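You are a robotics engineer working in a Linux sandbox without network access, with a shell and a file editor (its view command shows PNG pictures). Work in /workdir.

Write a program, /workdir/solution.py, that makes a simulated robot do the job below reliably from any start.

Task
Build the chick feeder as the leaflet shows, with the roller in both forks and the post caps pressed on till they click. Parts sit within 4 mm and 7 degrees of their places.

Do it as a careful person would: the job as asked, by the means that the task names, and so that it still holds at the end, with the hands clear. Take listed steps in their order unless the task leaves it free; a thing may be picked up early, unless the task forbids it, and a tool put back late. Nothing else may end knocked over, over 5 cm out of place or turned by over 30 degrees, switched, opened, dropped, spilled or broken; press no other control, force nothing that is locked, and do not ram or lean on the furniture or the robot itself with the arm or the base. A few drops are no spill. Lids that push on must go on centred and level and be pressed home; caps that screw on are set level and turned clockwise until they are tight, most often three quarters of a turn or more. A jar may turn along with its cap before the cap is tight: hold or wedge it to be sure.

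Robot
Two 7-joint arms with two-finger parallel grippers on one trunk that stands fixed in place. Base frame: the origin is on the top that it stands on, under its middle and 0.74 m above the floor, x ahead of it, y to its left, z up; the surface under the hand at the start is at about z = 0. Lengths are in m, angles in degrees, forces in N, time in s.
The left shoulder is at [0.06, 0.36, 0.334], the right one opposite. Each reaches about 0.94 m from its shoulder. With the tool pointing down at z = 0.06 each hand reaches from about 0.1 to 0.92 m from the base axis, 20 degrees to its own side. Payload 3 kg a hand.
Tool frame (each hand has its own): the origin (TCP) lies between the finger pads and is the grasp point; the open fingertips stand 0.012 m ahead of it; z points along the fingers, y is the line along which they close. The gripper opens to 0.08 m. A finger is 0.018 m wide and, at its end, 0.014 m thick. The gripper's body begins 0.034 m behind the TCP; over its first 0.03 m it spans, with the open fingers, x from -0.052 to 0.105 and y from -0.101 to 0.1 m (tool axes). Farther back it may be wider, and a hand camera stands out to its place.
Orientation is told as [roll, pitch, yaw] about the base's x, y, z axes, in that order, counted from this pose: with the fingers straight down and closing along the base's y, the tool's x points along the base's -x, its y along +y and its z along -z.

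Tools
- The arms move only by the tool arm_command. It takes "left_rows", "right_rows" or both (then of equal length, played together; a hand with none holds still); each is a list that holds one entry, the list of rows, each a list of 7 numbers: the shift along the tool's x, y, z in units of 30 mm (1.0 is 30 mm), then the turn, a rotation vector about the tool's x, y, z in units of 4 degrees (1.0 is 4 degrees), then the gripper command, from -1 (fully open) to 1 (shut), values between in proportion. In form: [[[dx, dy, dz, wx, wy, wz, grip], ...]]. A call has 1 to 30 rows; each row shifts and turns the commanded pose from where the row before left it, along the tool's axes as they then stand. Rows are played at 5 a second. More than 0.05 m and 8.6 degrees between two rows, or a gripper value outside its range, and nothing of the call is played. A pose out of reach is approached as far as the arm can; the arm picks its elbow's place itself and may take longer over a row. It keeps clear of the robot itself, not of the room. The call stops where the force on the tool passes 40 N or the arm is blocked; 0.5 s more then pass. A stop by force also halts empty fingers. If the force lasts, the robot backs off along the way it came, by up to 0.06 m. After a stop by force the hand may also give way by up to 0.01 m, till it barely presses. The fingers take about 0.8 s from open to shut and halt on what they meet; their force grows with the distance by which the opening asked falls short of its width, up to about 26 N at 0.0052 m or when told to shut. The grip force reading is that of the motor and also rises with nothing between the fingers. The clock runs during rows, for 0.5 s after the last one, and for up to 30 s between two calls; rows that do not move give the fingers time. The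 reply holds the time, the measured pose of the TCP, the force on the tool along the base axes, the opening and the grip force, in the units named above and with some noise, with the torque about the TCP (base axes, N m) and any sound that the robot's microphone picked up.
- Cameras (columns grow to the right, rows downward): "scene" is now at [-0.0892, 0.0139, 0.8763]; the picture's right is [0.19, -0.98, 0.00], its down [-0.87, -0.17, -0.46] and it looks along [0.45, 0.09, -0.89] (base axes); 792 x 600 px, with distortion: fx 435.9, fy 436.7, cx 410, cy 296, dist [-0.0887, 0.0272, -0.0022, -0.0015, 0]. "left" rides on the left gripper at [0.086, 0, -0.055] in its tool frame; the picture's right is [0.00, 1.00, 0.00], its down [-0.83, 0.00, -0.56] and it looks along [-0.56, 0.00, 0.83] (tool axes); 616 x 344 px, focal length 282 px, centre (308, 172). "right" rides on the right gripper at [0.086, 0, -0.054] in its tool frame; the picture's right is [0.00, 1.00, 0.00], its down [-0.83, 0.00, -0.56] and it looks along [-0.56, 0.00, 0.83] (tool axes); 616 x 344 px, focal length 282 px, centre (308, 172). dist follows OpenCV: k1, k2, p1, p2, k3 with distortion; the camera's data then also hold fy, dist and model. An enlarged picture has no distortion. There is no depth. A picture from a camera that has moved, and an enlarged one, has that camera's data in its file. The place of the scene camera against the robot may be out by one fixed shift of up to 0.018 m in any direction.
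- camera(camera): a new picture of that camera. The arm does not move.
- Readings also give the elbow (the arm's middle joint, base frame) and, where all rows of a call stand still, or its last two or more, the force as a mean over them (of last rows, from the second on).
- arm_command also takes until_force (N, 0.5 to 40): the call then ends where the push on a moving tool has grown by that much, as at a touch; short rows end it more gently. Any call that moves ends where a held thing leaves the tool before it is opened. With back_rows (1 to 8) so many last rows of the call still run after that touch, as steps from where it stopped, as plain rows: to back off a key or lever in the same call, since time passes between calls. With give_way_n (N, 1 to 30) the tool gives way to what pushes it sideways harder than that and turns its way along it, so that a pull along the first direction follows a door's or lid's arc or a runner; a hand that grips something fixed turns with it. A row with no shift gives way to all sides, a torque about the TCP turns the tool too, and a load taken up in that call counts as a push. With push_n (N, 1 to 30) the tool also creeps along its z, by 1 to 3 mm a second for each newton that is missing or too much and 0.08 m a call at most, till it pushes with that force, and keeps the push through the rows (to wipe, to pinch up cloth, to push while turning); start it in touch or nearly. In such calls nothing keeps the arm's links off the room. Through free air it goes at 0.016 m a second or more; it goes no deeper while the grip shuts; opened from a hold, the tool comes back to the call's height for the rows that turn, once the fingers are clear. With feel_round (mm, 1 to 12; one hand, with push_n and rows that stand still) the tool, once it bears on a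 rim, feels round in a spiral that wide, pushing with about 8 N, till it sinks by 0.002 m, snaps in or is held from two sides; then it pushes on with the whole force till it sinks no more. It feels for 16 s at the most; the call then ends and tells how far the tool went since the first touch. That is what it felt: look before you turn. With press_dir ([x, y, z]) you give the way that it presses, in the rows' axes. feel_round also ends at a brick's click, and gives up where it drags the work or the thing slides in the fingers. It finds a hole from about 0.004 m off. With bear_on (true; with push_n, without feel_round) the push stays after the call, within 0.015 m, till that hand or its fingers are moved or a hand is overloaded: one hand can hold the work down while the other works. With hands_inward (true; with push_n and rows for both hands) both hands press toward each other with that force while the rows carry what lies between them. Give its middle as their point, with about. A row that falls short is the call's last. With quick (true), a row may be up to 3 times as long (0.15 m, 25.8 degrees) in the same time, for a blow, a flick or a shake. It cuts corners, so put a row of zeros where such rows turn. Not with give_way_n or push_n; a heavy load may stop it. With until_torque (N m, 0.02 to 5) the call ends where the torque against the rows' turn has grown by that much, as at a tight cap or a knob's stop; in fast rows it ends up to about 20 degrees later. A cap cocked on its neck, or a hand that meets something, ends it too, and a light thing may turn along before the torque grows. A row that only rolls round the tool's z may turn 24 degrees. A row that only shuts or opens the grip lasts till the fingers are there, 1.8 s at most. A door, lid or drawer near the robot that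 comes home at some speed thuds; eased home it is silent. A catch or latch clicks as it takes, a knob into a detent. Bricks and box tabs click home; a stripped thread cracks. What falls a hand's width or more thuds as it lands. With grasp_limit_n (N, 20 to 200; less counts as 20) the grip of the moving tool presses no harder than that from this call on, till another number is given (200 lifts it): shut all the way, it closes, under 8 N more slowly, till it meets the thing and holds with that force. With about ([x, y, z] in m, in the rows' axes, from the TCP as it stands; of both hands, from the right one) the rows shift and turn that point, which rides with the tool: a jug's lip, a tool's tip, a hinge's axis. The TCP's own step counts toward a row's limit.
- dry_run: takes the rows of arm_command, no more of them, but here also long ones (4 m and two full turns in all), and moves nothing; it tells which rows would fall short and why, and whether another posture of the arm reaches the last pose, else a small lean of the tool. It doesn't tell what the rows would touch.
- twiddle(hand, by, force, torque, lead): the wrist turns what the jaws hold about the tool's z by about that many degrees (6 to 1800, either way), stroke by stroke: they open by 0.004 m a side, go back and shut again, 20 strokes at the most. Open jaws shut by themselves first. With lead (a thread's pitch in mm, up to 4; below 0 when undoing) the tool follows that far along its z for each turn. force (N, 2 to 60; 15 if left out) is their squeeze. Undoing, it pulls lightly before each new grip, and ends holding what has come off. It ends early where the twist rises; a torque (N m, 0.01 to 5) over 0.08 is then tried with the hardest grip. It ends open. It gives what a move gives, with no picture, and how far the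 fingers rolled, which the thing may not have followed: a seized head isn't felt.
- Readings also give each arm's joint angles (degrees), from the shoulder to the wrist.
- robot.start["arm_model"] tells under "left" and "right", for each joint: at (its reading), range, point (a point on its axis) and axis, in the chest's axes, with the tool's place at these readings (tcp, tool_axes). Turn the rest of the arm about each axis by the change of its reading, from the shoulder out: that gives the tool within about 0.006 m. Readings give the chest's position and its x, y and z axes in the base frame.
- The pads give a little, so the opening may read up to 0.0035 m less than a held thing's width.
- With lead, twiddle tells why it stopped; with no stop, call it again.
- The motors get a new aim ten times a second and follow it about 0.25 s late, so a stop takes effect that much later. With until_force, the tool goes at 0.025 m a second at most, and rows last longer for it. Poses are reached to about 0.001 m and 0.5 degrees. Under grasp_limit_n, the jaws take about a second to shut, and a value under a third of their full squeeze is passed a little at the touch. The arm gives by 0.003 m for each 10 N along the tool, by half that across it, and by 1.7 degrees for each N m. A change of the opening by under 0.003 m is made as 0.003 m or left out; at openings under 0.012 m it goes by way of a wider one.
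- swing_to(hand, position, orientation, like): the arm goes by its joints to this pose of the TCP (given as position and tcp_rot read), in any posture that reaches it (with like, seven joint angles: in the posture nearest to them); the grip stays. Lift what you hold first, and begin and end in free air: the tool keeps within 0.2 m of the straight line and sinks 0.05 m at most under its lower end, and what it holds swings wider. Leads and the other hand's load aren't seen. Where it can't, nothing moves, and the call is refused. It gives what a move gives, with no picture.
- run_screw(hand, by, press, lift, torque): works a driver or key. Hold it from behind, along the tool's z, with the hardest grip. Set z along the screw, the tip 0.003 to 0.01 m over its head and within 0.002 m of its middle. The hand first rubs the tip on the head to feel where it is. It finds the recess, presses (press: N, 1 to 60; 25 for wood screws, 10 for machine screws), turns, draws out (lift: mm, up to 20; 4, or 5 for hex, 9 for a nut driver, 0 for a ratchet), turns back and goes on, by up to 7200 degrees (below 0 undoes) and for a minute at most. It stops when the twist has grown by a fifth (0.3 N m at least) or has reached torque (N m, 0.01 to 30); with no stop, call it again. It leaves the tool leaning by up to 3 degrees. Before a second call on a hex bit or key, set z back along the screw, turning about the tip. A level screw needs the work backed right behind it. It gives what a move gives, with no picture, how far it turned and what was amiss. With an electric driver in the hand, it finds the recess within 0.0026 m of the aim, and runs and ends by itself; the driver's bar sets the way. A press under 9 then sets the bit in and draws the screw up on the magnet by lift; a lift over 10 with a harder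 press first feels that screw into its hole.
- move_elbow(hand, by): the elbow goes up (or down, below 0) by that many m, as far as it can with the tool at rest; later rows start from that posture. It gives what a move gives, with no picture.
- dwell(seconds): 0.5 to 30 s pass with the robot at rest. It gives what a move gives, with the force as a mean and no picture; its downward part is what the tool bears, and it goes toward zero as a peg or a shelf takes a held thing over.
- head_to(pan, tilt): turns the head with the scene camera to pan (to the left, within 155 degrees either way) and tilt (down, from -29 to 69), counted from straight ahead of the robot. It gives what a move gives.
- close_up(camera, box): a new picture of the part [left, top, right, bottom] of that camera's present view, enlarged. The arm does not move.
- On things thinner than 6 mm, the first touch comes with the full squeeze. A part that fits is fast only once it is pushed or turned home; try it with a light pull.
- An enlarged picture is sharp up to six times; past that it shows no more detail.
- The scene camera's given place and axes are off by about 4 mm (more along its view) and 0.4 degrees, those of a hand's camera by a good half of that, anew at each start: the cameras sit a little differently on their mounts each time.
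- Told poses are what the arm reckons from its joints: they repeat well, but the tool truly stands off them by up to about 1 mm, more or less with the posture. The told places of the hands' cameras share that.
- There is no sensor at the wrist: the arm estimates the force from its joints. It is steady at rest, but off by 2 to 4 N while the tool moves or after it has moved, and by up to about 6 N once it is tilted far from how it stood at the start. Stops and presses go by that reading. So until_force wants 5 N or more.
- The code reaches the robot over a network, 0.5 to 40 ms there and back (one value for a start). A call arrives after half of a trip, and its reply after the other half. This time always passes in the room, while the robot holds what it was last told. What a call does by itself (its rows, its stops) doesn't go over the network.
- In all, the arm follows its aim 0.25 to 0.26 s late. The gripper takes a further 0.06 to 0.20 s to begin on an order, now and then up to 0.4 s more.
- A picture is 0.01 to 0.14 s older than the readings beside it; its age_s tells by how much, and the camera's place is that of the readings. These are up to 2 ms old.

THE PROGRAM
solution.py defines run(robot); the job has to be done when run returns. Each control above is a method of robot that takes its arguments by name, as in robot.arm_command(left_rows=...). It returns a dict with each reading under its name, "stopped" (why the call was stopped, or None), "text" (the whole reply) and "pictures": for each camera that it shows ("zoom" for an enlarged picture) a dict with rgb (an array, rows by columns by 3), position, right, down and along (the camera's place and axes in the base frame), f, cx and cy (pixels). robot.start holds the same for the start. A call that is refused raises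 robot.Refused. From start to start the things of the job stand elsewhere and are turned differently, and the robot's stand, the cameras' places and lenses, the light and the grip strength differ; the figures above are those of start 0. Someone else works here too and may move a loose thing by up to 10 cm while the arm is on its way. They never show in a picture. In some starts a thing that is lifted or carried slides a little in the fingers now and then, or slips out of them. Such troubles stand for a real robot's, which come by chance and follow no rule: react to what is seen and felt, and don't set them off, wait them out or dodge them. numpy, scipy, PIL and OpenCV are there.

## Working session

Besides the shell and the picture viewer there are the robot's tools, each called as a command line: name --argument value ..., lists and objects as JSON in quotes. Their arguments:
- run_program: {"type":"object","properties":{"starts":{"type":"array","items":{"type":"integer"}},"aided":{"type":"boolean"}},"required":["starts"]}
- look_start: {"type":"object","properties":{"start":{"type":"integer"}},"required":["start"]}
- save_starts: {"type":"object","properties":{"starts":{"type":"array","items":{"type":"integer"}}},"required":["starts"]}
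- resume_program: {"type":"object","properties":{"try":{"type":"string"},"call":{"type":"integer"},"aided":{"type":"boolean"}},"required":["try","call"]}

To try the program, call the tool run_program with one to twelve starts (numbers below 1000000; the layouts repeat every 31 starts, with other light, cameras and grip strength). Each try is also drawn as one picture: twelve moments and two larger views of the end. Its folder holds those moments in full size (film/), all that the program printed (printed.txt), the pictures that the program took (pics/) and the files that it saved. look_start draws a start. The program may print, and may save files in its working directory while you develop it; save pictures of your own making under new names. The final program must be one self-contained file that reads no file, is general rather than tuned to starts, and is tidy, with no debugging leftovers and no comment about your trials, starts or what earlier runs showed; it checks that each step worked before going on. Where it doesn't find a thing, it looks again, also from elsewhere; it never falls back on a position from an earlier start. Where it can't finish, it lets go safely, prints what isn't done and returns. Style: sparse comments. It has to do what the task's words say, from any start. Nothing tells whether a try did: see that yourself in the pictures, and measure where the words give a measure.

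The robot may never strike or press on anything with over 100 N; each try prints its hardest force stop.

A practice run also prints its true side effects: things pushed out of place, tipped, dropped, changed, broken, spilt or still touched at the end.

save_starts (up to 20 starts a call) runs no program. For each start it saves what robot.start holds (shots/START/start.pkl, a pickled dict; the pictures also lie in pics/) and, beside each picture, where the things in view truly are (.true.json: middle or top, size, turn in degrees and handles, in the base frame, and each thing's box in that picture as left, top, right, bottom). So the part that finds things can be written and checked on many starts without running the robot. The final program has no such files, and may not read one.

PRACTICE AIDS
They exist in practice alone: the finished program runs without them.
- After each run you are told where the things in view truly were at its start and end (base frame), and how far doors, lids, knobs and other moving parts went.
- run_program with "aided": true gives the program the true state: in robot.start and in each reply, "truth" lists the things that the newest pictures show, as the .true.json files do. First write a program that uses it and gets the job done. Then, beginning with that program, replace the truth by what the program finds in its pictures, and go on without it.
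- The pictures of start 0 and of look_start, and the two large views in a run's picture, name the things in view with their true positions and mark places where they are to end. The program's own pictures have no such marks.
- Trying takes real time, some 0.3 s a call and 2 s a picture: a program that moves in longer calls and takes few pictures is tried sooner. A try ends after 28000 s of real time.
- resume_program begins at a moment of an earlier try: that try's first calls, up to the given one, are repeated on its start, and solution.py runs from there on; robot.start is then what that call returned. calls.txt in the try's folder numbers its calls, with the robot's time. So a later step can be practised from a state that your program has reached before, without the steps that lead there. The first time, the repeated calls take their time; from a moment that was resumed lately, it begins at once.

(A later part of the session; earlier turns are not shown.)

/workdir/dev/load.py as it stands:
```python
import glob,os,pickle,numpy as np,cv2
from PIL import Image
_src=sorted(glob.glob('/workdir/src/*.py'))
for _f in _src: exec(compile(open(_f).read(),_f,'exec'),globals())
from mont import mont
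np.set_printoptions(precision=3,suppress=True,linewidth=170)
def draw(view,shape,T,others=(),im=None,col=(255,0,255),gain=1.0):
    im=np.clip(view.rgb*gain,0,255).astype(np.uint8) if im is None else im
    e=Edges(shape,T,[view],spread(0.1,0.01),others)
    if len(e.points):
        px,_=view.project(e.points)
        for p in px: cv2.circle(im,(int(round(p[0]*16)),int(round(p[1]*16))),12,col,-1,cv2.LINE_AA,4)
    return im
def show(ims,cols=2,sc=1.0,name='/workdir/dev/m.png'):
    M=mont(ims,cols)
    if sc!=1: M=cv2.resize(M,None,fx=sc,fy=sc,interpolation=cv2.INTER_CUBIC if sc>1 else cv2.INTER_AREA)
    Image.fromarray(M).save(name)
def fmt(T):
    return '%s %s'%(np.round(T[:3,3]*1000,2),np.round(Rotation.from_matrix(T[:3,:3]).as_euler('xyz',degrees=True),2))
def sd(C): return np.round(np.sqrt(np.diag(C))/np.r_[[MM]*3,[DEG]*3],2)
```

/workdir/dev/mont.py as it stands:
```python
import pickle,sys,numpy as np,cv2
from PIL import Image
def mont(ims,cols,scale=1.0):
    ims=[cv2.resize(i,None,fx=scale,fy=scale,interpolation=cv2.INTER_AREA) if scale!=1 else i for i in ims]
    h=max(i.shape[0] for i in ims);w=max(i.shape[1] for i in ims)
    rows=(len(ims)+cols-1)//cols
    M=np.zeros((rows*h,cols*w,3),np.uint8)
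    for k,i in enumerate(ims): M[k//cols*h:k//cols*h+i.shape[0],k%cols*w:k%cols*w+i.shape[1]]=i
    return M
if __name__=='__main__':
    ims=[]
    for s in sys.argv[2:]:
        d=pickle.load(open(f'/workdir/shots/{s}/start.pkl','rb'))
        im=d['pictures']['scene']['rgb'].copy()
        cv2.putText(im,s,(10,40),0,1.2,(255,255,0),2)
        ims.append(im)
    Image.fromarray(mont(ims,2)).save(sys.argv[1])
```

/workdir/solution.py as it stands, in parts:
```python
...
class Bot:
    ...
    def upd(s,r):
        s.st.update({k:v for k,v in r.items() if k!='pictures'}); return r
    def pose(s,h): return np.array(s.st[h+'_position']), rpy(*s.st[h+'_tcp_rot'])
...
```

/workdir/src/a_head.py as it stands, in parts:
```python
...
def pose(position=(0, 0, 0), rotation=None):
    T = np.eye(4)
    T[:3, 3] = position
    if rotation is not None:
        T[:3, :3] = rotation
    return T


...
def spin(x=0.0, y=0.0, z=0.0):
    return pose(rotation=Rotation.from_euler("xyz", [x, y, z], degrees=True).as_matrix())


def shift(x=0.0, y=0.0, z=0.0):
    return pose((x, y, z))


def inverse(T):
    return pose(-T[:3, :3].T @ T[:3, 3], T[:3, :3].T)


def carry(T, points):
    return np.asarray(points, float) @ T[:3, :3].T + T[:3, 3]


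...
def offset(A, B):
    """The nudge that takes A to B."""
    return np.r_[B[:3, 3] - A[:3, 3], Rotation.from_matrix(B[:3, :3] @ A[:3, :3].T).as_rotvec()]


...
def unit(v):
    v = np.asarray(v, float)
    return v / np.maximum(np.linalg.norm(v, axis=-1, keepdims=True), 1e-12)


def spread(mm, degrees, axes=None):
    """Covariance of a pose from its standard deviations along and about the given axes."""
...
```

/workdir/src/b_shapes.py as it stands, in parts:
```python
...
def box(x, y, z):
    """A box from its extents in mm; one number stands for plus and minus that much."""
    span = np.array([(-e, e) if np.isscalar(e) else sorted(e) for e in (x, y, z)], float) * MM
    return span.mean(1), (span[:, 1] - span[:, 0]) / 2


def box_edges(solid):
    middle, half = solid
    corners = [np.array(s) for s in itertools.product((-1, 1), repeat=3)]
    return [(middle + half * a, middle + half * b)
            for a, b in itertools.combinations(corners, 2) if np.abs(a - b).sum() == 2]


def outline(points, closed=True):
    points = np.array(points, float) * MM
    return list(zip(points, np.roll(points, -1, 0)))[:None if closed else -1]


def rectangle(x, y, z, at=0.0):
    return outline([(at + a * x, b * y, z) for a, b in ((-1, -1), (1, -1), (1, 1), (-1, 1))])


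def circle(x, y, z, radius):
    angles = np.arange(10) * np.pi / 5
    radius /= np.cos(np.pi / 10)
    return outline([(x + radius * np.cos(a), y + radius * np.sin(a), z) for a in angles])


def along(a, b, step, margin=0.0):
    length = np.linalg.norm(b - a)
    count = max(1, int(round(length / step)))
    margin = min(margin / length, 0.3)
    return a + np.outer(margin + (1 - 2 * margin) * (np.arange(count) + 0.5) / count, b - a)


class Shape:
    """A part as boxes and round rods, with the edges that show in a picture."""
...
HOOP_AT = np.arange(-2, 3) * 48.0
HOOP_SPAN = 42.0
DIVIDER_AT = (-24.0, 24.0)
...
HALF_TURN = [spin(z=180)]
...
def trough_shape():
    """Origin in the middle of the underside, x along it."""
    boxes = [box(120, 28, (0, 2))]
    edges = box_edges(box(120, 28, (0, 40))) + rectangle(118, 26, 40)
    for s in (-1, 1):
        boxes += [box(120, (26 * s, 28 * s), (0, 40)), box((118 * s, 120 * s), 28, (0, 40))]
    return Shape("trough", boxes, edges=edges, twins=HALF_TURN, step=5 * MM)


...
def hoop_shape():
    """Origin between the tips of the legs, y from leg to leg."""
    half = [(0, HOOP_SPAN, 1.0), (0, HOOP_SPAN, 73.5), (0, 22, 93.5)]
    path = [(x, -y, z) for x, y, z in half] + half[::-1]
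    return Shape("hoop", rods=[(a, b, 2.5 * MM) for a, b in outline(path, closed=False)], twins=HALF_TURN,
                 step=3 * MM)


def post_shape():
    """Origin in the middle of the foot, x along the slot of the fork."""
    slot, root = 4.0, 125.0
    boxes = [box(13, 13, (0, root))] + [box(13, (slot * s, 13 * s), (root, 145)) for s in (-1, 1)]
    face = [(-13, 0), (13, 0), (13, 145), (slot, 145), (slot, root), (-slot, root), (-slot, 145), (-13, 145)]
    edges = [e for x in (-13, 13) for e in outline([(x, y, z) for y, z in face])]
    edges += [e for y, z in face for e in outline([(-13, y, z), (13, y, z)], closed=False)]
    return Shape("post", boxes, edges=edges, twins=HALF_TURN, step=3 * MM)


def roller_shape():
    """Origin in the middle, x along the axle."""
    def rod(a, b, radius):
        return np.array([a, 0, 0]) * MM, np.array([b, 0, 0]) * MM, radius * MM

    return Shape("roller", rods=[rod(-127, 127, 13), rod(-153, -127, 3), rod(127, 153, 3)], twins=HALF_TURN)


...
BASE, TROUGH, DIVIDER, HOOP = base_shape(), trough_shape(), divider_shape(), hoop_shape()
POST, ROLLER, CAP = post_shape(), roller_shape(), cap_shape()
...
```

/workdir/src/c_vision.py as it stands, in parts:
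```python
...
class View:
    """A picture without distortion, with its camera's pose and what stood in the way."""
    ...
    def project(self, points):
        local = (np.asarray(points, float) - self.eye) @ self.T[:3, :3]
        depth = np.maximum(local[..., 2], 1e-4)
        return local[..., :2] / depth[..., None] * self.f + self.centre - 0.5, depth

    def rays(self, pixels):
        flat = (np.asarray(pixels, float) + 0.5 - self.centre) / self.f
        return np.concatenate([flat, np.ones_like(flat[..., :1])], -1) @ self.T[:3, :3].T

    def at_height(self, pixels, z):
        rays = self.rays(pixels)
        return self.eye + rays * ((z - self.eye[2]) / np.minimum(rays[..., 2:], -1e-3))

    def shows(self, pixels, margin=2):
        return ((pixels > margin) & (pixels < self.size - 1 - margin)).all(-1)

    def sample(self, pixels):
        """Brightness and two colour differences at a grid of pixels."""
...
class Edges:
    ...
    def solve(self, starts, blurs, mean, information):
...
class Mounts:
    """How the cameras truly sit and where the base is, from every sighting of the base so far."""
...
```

View /workdir/dev/m.png

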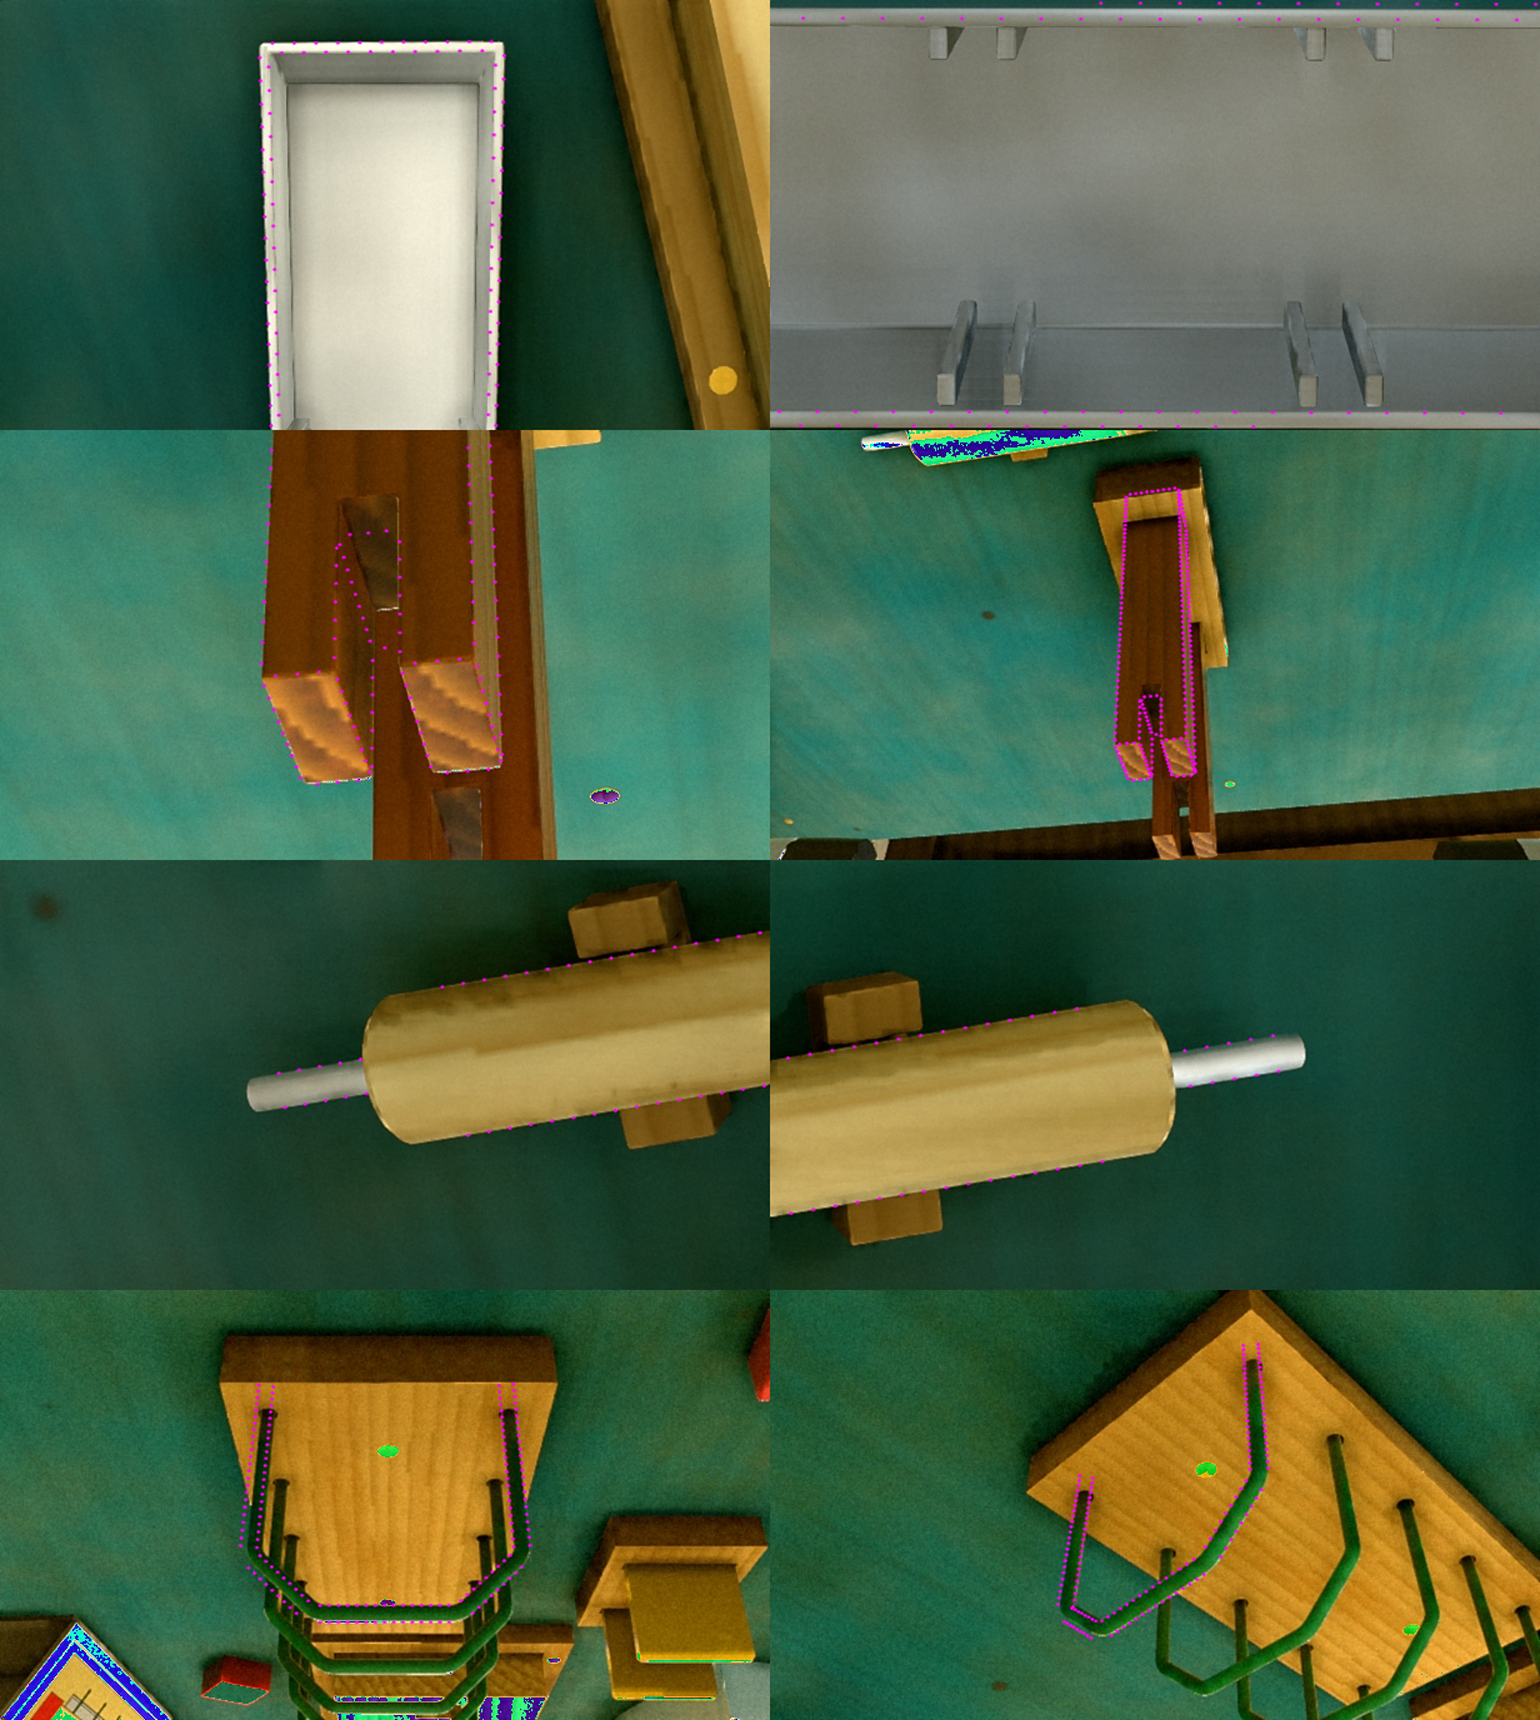

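```bash
cd /workdir/dev; sed -i 's/np.clip(view.rgb\*gain,0,255)/np.clip(view.rgb*float(gain),0,255)/' load.py; cat > t3.py <<'E'
from load import *
L=pickle.load(open('/workdir/runs/006_start0/log.pkl','rb'))
B=pose((0.385,0.09,0.038))@spin(z=90)
M=Mounts()
G=([0,1,2,3],[4,5,6,7],[8,9,10,11],[12,13,14,15],[33,34,35,36],[37,38,39,40],[41,42,43,44],[45,46,47,48])
V=lambda g:[View(L[i],L[i]['cam'],M.mend[L[i]['cam']]) for i in g]
for g in G:
    vs=V(g); f=Fit(BASE,B,spread(3,0.5),vs[1:]); M.add(vs[1],f)
def opt(make,p,steps,T,groups,cov,others=()):
    vss=[V(g) for g in groups]; Ts=[T]*len(groups)
    def ev(p,keep=False):
        s=make(*p); tot=0
        for k,vs in enumerate(vss):
            f=Fit(s,Ts[k],cov,vs,others,tries=24); tot+=f.support
            if keep: Ts[k]=f.T
        return tot/len(vss)
    p=list(p); best=ev(p,True)
    for sc in (1,1,0.5,0.25):
        for i in range(len(p)):
            for sg in (1,-1):
                while True:
                    q=list(p); q[i]+=sg*steps[i]*sc; v=ev(q)
                    if v>best+1e-4: p,best=q,v
                    else: break
        best=ev(p,True)
    print(np.round(p,2),'%.3f'%best,[fmt(t) for t in Ts]); return make(*p),Ts
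def hoop(span,zc,top,r):
    half = [(0, span, 16.0), (0, span, zc), (0, top, 93.5)]
    path = [(x, -y, z) for x, y, z in half] + half[::-1]
    return Shape("hoop", rods=[(a, b, r * MM) for a, b in outline(path, closed=False)],step=3*MM)
s,Ts=opt(hoop,[42,70,21,2.5],[0.4,1,1,0.1],pose((0.415,-0.323,0.004))@spin(y=-3)@spin(z=90) if 0 else pose((0.415,-0.3235,0.004))@spin(z=90)@spin(y=-3),[range(49,56)],spread(1,1))
ims=[draw(V([i])[0],s,Ts[0],gain=2) for i in (51,53)]
def post(slot,root):
    face = [(-13, 20), (13, 20), (13, 145), (slot, 145), (slot, root), (-slot, root), (-slot, 145), (-13, 145)]
    boxes = [box(13, 13, (0, root))] + [box(13, (slot * s, 13 * s), (root, 145)) for s in (-1, 1)]
    edges = [e for x in (-13, 13) for e in outline([(x, y, z) for y, z in face])]
    edges += [e for y, z in face for e in outline([(-13, y, z), (13, y, z)], closed=False)]
    return Shape("post", boxes, edges=edges,step=2*MM)
s,Ts=opt(post,[3.7,119],[0.2,1],pose((0.375,0.4057,0.003))@spin(z=90),[[28,29]],spread(0.5,0.2))
ims+=[draw(V([i])[0],s,Ts[0],gain=2) for i in (28,)]
def trough(w,fl,rz,ry,ra,rb,at):
    boxes = [box(120, 28, (0, fl))]
    edges = box_edges(box(120, 28, (0, 40))) + rectangle(120-w, 28-w, 40)+ rectangle(120-w, 28-w, fl)
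    for s in (-1, 1):
        boxes += [box(120, ((28-w) * s, 28 * s), (0, 40)), box(((120-w) * s, 120 * s), 28, (0, 40))]
        for x in (-at,at):
            for k in (-1,1):
                b=box((x+k*ra,x+k*rb),(ry*s,(28-w)*s),(fl,rz)); boxes.append(b); edges+=outline([(x+k*ra,(28-w)*s,rz),(x+k*ra,ry*s,rz),(x+k*rb,ry*s,rz),(x+k*rb,(28-w)*s,rz)],False)
    return Shape("trough", boxes, edges=edges,step=1.5*MM)
s,Ts=opt(trough,[2,2,39,22,3.3,5.5,24],[0.2,0.5,1,0.5,0.2,0.2,0.3],pose((0.2172,0.0779,0))@spin(z=73.2),[range(16,20),range(20,24)],spread(0.7,0.3))
ims+=[draw(V([i])[0],s,Ts[k],gain=1.5) for i,k in ((17,0),(21,1),(22,1))]
show(ims,2,1.25)
# roller ends
for i,sg in ((31,1),(32,-1)):
    v=V([i])[0]; xs=np.arange(0.11,0.17,0.0001); P=np.stack([0.34+sg*xs,0*xs+0.3358,0*xs+0.017],1)
    for dz in (0,0.008):
        pr=v.sample(v.project(P+[0,0,dz])[0][None])[0]; d=np.linalg.norm(np.gradient(pr,axis=0),axis=1)
        print(i,dz,[(round(xs[k]*1000,1),round(float(d[k]),4)) for k in range(5,len(d)-5) if d[k]==d[k-5:k+6].max() and d[k]>0.2*d.max()])
E
python3 t3.py | sed 's/np.float64//g'
```

```text
[41.   74.   21.25  2.42] 0.744 ['[ 415.07 -323.46    2.43] [ 0.23 -3.03 90.15]']
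[  3.95 119.  ] 0.688 ['[375.38 406.51   1.98] [ 0.19  0.3  89.93]']
[ 2.2  -0.5  38.25 21.25  3.25  5.5  24.  ] 0.731 ['[217.18  77.96  -0.97] [-0.12  0.03 73.19]', '[216.31  78.08  -0.77] [ 0.19  0.07 73.16]']
31 0 [((134.2), 0.019), ((155.3), 0.036)]
31 0.008 [((129.5), 0.0171), ((130.4), 0.0117), ((150.5), 0.0255)]
32 0 [((131.1), 0.0188), ((131.9), 0.0618), ((153.8), 0.0503)]
32 0.008 [((128.8), 0.0343), ((149.9), 0.071)]
```

View /workdir/dev/m.png

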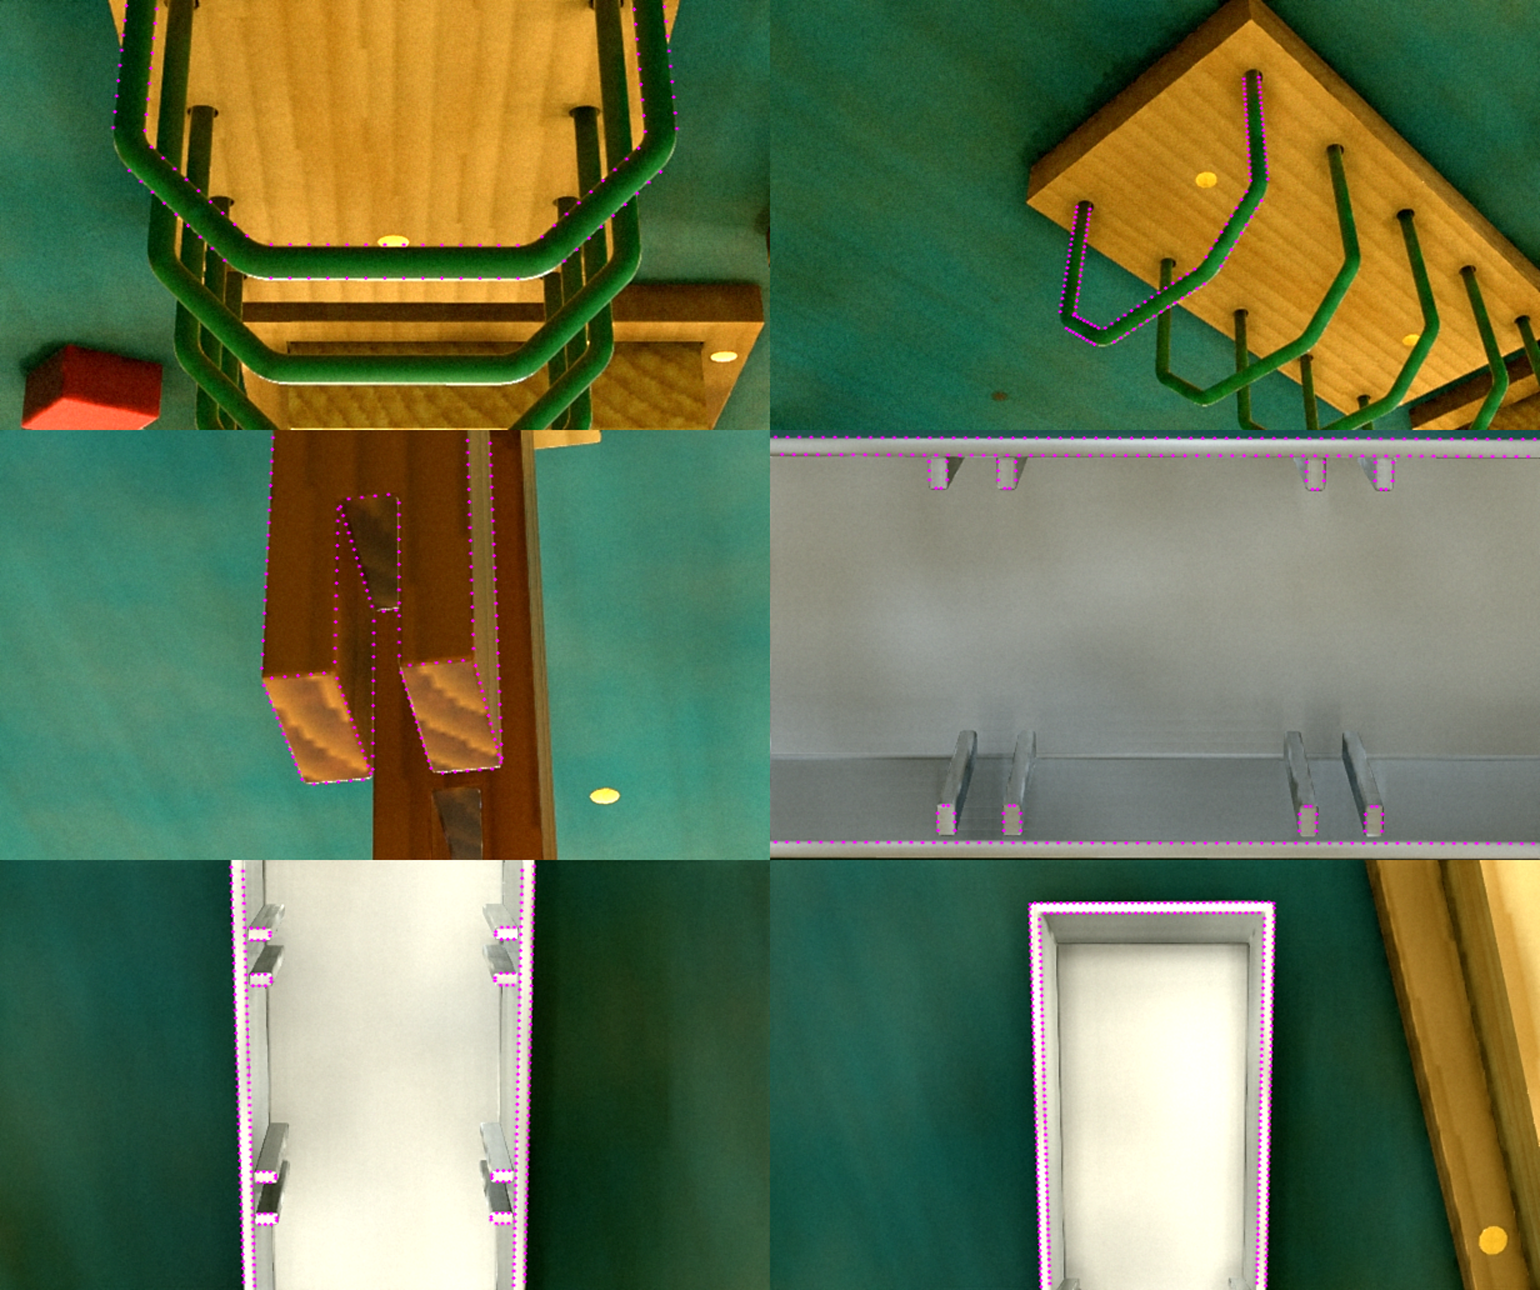

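```bash
cd /workdir
python3 - <<'E'
s=open('src/b_shapes.py').read()
s=s.replace("HOOP_SPAN = 42.0","HOOP_SPAN = 41.0")
s=s.replace("half = [(0, HOOP_SPAN, 1.0), (0, HOOP_SPAN, 73.5), (0, 22, 93.5)]","half = [(0, HOOP_SPAN, 0), (0, HOOP_SPAN, 72), (0, 21.2, 91.5)]")
s=s.replace("2.5 * MM) for a, b in outline(path","2.45 * MM) for a, b in outline(path")
s=s.replace("slot, root = 4.0, 125.0","slot, root = 4.0, 119.0")
s=s.replace("""    edges = box_edges(box(120, 28, (0, 40))) + rectangle(118, 26, 40)
    for s in (-1, 1):
        boxes += [box(120, (26 * s, 28 * s), (0, 40)), box((118 * s, 120 * s), 28, (0, 40))]
""","""    edges = box_edges(box(120, 28, (0, 40))) + rectangle(117.8, 25.8, 40)
    for s in (-1, 1):
        boxes += [box(120, (25.8 * s, 28 * s), (0, 40)), box((117.8 * s, 120 * s), 28, (0, 40))]
        for x, k in itertools.product(DIVIDER_AT, (-1, 1)):
            rib = [(3.25, 25.8), (3.25, 21.3), (5.5, 21.3), (5.5, 25.8)]
            edges += outline([(x + k * a, s * b, 38.2) for a, b in rib], closed=False)
""")
s=s.replace("""    return Shape("roller", rods=[rod(-127, 127, 13), rod(-153, -127, 3), rod(127, 153, 3)], twins=HALF_TURN)""","""    return Shape("roller", rods=[rod(-128.5, 128.5, 13), rod(-153, -128.5, 3), rod(128.5, 153, 3)], twins=HALF_TURN)""")
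open('src/b_shapes.py','w').write(s)
E
cat > dev/truth.py <<'E'
from load import *
import json
def things(s):
    out={}
    for cam in ['scene','left','right']:
        for x in json.load(open(f'/workdir/shots/{s}/pics/000_{cam}.true.json'))['things']:
            out[(x['name'],tuple(x['centre']))]=x
    return list(out.values())
def placed(th):
    out=[]
    for x in th:
        c=x['centre'];n=x['name'];y=x['yaw']
        if n=='feeder base': out.append((BASE,pose((c[0],c[1],0.038))@spin(z=y)))
        if n=='feed trough': out.append((TROUGH,pose((c[0],c[1],c[2]-0.02))@spin(z=y)))
        if n=='wire hoop': out.append((HOOP,pose(c)@spin(z=90)@spin(y=-3)@shift(z=-0.047)))
        if n=='trough divider': out.append((DIVIDER,pose((c[0],c[1],c[2]-0.029))@spin(z=y)))
        if n=='forked post': out.append((POST,pose((c[0],c[1],c[2]-0.073))@spin(z=y)))
        if n=='guard roller': out.append((ROLLER,pose(c)@spin(z=y)))
        if n=='post cap': out.append((CAP,pose((c[0],c[1],c[2]-0.009))@spin(z=y)))
    if not any(s is BASE for s,_ in out):
        p=max((T for s,T in out if s is POST),key=lambda T:T[1,3]); out.append((BASE,pose((p[0,3]+0.01,p[1,3]-0.39,0.038))@spin(z=90)))
    return out
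def start(s): return pickle.load(open(f'/workdir/shots/{s}/start.pkl','rb'))
E
cat > dev/t4.py <<'E'
from truth import *
import matplotlib; matplotlib.use('Agg'); import matplotlib.pyplot as plt
fig,ax=plt.subplots(2,2,figsize=(15,12))
col=dict(base='tan',trough='gray',hoop='lime',divider='gold',post='saddlebrown',roller='pink',cap='red',table='teal',rack='orange')
for s in range(40):
    d=start(s); P=placed(things(s)); v=View(d['pictures']['scene'],'scene')
    B=[T for sh,T in P if sh is BASE][0]
    f=Fit(BASE,B,spread(8,0.5),[v],tries=300); v.T=B@inverse(f.T)@v.T
    lg=np.log(v.rgb.astype(np.float32)+6)
    def col_at(X):
        px=np.round(v.project(X)[0]).astype(int); px=px[v.shows(px)]
        return lg[px[:,1],px[:,0]]
    g=np.mgrid[0.1:0.55:0.01,-0.3:0.3:0.01].reshape(2,-1).T
    tb=col_at(np.c_[g,0*g[:,0]]); tb=tb[(tb[:,0]<tb[:,1]-0.3)]; ref=np.median(tb,0)
    rng=np.random.default_rng(0)
    S={'table':tb[rng.integers(0,len(tb),15)]}
    for sh,T in P:
        if sh is HOOP: X=carry(T,np.vstack([along(a,b,0.02) for a,b,r in sh.rods[1:4]]))
        elif sh is BASE: X=carry(T,np.c_[rng.uniform(-.16,.16,15),rng.uniform(-.05,.05,15),np.zeros(15)])
        else: X=carry(T,sh.middle+sh.half*rng.uniform(-.5,.5,(10,3))+[0,0,0.01*(sh is not CAP and sh is not ROLLER)])
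        S[sh.name]=np.vstack([S.get(sh.name,np.zeros((0,3))),col_at(X)])
    b=B[:3,3]; S['rack']=col_at(np.array([[b[0]+0.03,b[1]-0.25-0.044*k,0.02] for k in range(4)]+[[b[0]-0.068,b[1]+y,0.012] for y in (-.1,-.05,.05,.1)]))
    for n,c in S.items():
        ax[0,0].plot(c[:,0]-c[:,1],c[:,2]-c[:,1],'.',c=col[n],ms=3)
        ax[1,0].plot(c[:,0]-c[:,1],c.mean(1),'.',c=col[n],ms=3)
        c=c-np.median(S['base'],0)
        ax[0,1].plot(c[:,0]-c[:,1],c[:,2]-c[:,1],'.',c=col[n],ms=3)
        ax[1,1].plot(c[:,0]-c[:,1],c.mean(1),'.',c=col[n],ms=3)
    print(s,'%.2f'%f.support,np.round(offset(B,f.T)[:3]*1000),np.exp(ref).round(),np.exp(np.median(S['base'],0)).round(),end=' | ')
for a in ax.flat: a.grid()
plt.tight_layout(); plt.savefig('m.png',dpi=90)
E
cd dev; python3 t4.py
```

```text
Traceback (most recent call last):
  File "/workdir/dev/t4.py", line 2, in <module>
    import matplotlib; matplotlib.use('Agg'); import matplotlib.pyplot as plt
    ^^^^^^^^^^^^^^^^^
ModuleNotFoundError: No module named 'matplotlib'
```

```bash
cd /workdir/dev; cat > plot.py <<'E'
import numpy as np,cv2
class Ax:
    def __init__(s,xr,yr,w=700,h=520,step=0.5):
        s.xr,s.yr,s.w,s.h=xr,yr,w,h; s.im=np.full((h,w,3),255,np.uint8)
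        for x in np.arange(np.ceil(xr[0]/step)*step,xr[1],step):
            u=s.px(x,0)[0]; cv2.line(s.im,(u,0),(u,h),(200,200,200)); cv2.putText(s.im,'%.1f'%x,(u,h-4),0,0.4,(0,0,0))
        for y in np.arange(np.ceil(yr[0]/step)*step,yr[1],step):
            v=s.px(0,y)[1]; cv2.line(s.im,(0,v),(w,v),(200,200,200)); cv2.putText(s.im,'%.1f'%y,(2,v),0,0.4,(0,0,0))
    def px(s,x,y): return int((x-s.xr[0])/(s.xr[1]-s.xr[0])*s.w),int((s.yr[1]-y)/(s.yr[1]-s.yr[0])*s.h)
    def plot(s,X,Y,c):
        for x,y in zip(X,Y): cv2.circle(s.im,s.px(x,y),1,c,-1)
E
python3 - <<'E'
s=open('t4.py').read()
s=s.replace("import matplotlib; matplotlib.use('Agg'); import matplotlib.pyplot as plt\nfig,ax=plt.subplots(2,2,figsize=(15,12))","from plot import Ax\nax=np.array([[Ax((-2,2.2),(-2.2,0.7)),Ax((-2,2.2),(-1.6,1.2))],[Ax((-2,2.2),(2.3,5.6)),Ax((-2,2.2),(-2.3,1))]])")
s=s.replace("col=dict(base='tan',trough='gray',hoop='lime',divider='gold',post='saddlebrown',roller='pink',cap='red',table='teal',rack='orange')","col=dict(base=(0,0,255),trough=(120,120,120),hoop=(0,220,0),divider=(220,200,0),post=(60,20,0),roller=(255,0,255),cap=(255,0,0),table=(0,150,150),rack=(255,140,0))")
s=s.replace(",'.',c=col[n],ms=3)",",col[n])")
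s=s[:s.index("for a in ax.flat")]+"show([a.im for a in ax.flat])\n"
open('t4.py','w').write(s)
E
python3 t4.py
```

```text
0 0.86 [-4. -3.  1.] [25. 55. 41.] [154. 135.  79.] | 1 0.80 [ 4. -4.  4.] [34. 65. 51.] [173. 150.  93.] | 2 0.66 [0. 8. 8.] [29. 65. 60.] [167. 155. 104.] | 3 0.80 [-6. 11. 14.] [43. 74. 54.] [213. 174. 103.] | 4 0.76 [-5. -5. 10.] [35. 68. 58.] [176. 155.  98.] | 5 0.78 [-9.  2. -0.] [32. 65. 52.] [179. 153.  93.] | 6 0.69 [-9.  3. -2.] [32. 68. 61.] [148. 134.  84.] | 7 0.80 [12.  8. -1.] [39. 70. 48.] [200. 170.  99.] | 8 0.79 [1. 5. 9.] [23. 56. 47.] [157. 136.  83.] | 9 0.79 [10. -2.  5.] [20. 51. 44.] [130. 115.  71.] | 10 0.84 [-6.  5. -5.] [30. 57. 41.] [162. 136.  79.] | 11 0.84 [-3.  2. -0.] [30. 61. 50.] [167. 144.  90.] | 12 0.84 [-10.   0.  10.] [32. 59. 43.] [164. 141.  84.] | 13 0.78 [-5. -9.  1.] [26. 64. 60.] [145. 132.  85.] | 14 0.81 [-0.  6. 10.] [25. 58. 48.] [148. 137.  89.] | 15 0.76 [-2. -8. 14.] [23. 49. 36.] [130. 108.  58.] | 16 0.85 [-4. -9.  8.] [35. 70. 56.] [184. 162.  99.] | 17 0.84 [ 5. -3.  8.] [43. 77. 63.] [205. 180. 114.] | 18 0.78 [ 1.  8. 10.] [15. 46. 44.] [118. 109.  69.] | 19 0.78 [-10.  -8.   1.] [28. 60. 47.] [173. 144.  86.] | 20 0.81 [ 6. -5.  1.] [27. 58. 48.] [161. 142.  88.] | 21 0.83 [-4. -1.  4.] [27. 59. 46.] [156. 137.  83.] | 22 0.74 [ 1. -7.  7.] [24. 54. 43.] [141. 127.  76.] | 23 0.84 [7. 4. 8.] [25. 56. 47.] [157. 136.  86.] | 24 0.77 [4. 0. 9.] [26. 56. 45.] [148. 127.  77.] | 25 0.81 [11.  0. 10.] [27. 57. 37.] [165. 135.  74.] | 26 0.87 [-7.  9.  3.] [34. 63. 41.] [175. 146.  79.] | 27 0.90 [ 2. -3. 13.] [28. 57. 45.] [165. 139.  85.] | 28 0.81 [-1. -3. -3.] [40. 84. 76.] [193. 184. 124.] | 29 0.87 [3. 3. 1.] [30. 62. 44.] [165. 142.  78.] | 30 0.81 [-2. -2.  5.] [29. 59. 46.] [156. 131.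  76.] | 31 0.79 [-1.  0.  8.] [19. 51. 45.] [135. 122.  77.] | 32 0.77 [14. -0.  8.] [33. 66. 54.] [180. 155.  94.] | 33 0.82 [-2. -4.  7.] [29. 62. 57.] [166. 152. 104.] | 34 0.84 [-6. -0.  4.] [33. 62. 50.] [170. 140.  87.] | 35 0.83 [-1.  5.  4.] [45. 80. 66.] [201. 169. 106.] | 36 0.90 [-0.  2.  6.] [33. 64. 44.] [181. 160.  92.] | 37 0.75 [ 7. 10.  8.] [28. 64. 55.] [152. 134.  81.] | 38 0.89 [ 2. -5.  6.] [27. 62. 48.] [160. 145.  86.] | 39 0.85 [-4.  4.  5.] [29. 64. 54.] [172. 151.  95.] | 
```

View /workdir/dev/m.png

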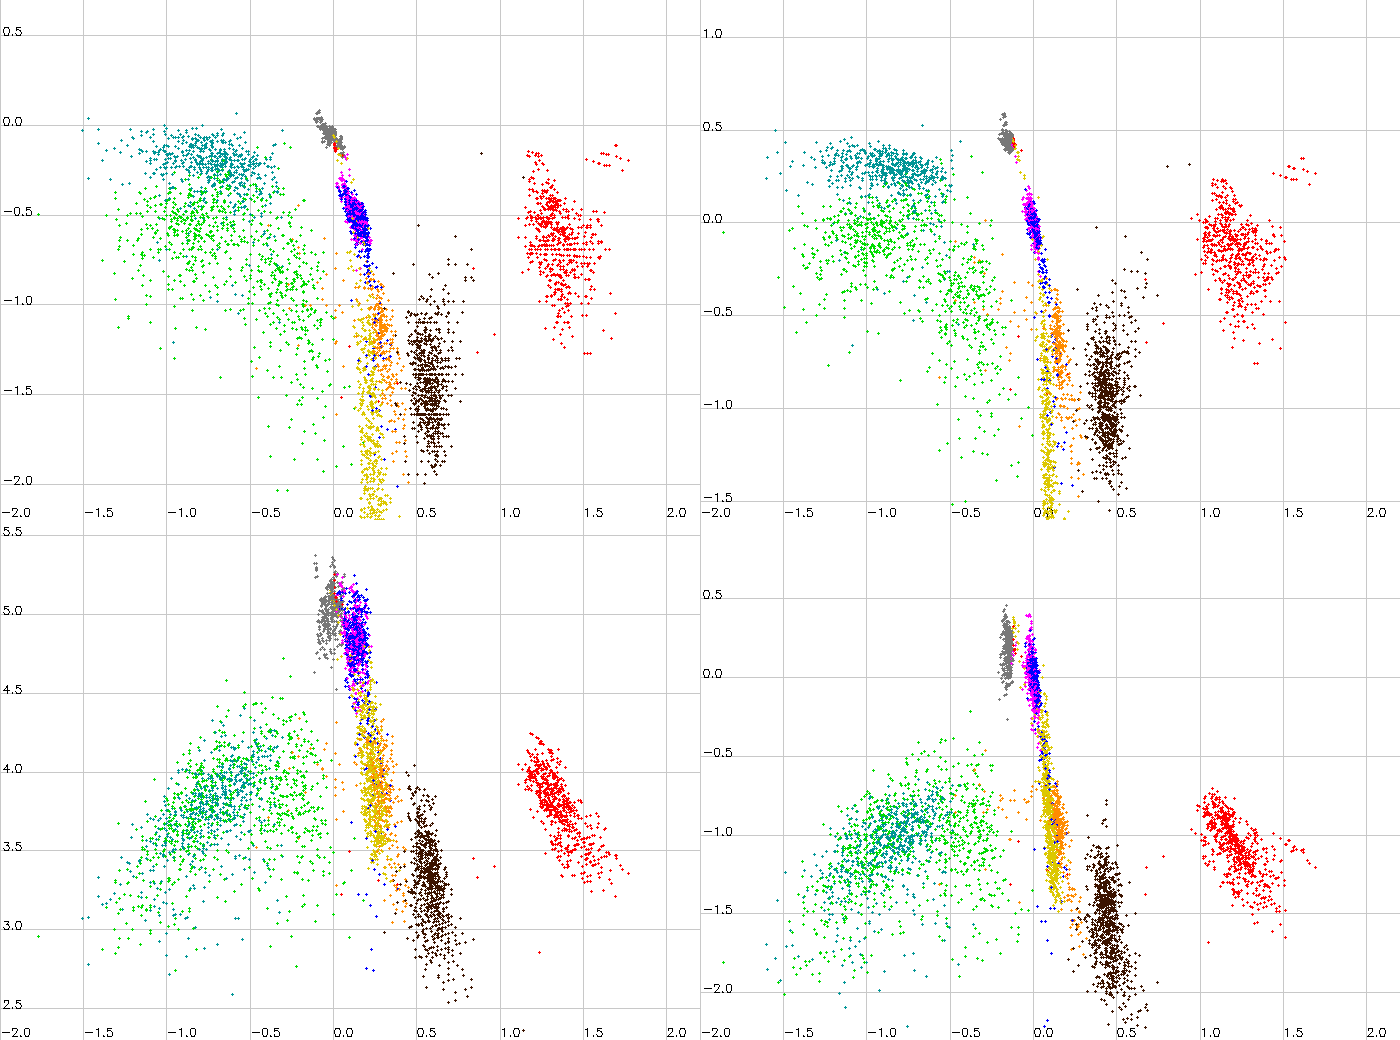

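```bash
cd /workdir/dev; cat > t5.py <<'E'
from truth import *
ims=[]
for s,z in ((14,0.0),(13,0.0)):
    d=start(s); P=placed(things(s)); v=View(d['pictures']['scene'],'scene')
    B=[T for sh,T in P if sh is BASE][0]
    f=Fit(BASE,B,spread(8,0.5),[v],tries=300); v.T=B@inverse(f.T)@v.T
    st=0.002
    ys,xs=np.meshgrid(np.arange(0.9,-1.1,-st),np.arange(1.0,-0.2,-st))
    u=v.project(np.stack([xs,ys,0*xs+z],-1))[0].astype(np.float32)
    im=cv2.remap(v.rgb,u[...,0],u[...,1],cv2.INTER_CUBIC)
    im=np.clip(im*1.3,0,255).astype(np.uint8)
    for y in np.arange(-1,0.9,0.1):
        c=int((0.9-y)/st); cv2.line(im,(c,0),(c,im.shape[0]),(255,255,0) if abs(y)<0.01 else (90,90,200),1); cv2.putText(im,'%.1f'%y,(c+2,12),0,0.4,(255,255,0))
    for x in np.arange(-0.1,1,0.1):
        c=int((1-x)/st); cv2.line(im,(0,c),(im.shape[1],c),(90,90,200),1); cv2.putText(im,'%.1f'%x,(2,c-2),0,0.4,(255,255,0))
    ims.append(im)
show(ims,1,1.3)
L=pickle.load(open('/workdir/runs/006_start0/log.pkl','rb')); L0=pickle.load(open('/workdir/runs/005_start0/log.pkl','rb'))
def tri(*obs):
    A=np.zeros((3,3));b=np.zeros(3)
    for p,px in obs:
        v=View(p,'x'); r=unit(v.rays(np.array(px,float))); Q=np.eye(3)-np.outer(r,r); A+=Q;b+=Q@v.eye
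    return np.linalg.solve(A,b)
v=View(L[62],'r')
print('leaflet front foot',v.at_height(np.array([[(1130-739)/1.2,40/1.2],[(991-739)/1.2,69/1.2]]),0))
v=View(L[61],'r'); print('foot',v.at_height(np.array([[152/1.2,170/1.2],[110/1.2,126/1.2]]),0.0), 'table edge',v.at_height(np.array([[464/1.2,236/1.2],[593/1.2,0]]),0.0))
E
python3 t5.py; python3 - <<'E'
import sys; sys.path.insert(0,'/workdir/dev')
from load import *
L=pickle.load(open('/workdir/runs/006_start0/log.pkl','rb')); L0=pickle.load(open('/workdir/runs/005_start0/log.pkl','rb'))
show([cv2.resize(L0[16]['rgb'][60:260,200:400],None,fx=3,fy=3,interpolation=cv2.INTER_CUBIC),cv2.resize(L0[17]['rgb'][60:260,200:400],None,fx=3,fy=3,interpolation=cv2.INTER_CUBIC),L[60]['rgb'],L[63]['rgb'][300:,200:]],2,name='/workdir/dev/m2.png')
for i in (16,17): print(L0[i]['position'],L0[i]['along'],L0[i]['down'],L0[i]['right'])
E
```

```text
leaflet front foot [[ 0.588 -0.101  0.   ]
 [ 0.779 -0.088  0.   ]]
foot [[-0.021 -0.046  0.   ]
 [ 0.049 -0.011  0.   ]] table edge [[-0.086 -0.564  0.   ]
 [ 0.296 -0.557  0.   ]]
[0.35  0.248 0.37 ] [ 0.004 -0.995 -0.1  ] [-0.005 -0.1    0.995] [1.    0.004 0.005]
[0.35  0.248 0.37 ] [ 0.006 -0.995 -0.1  ] [-0.002 -0.1    0.995] [1.    0.006 0.003]
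```

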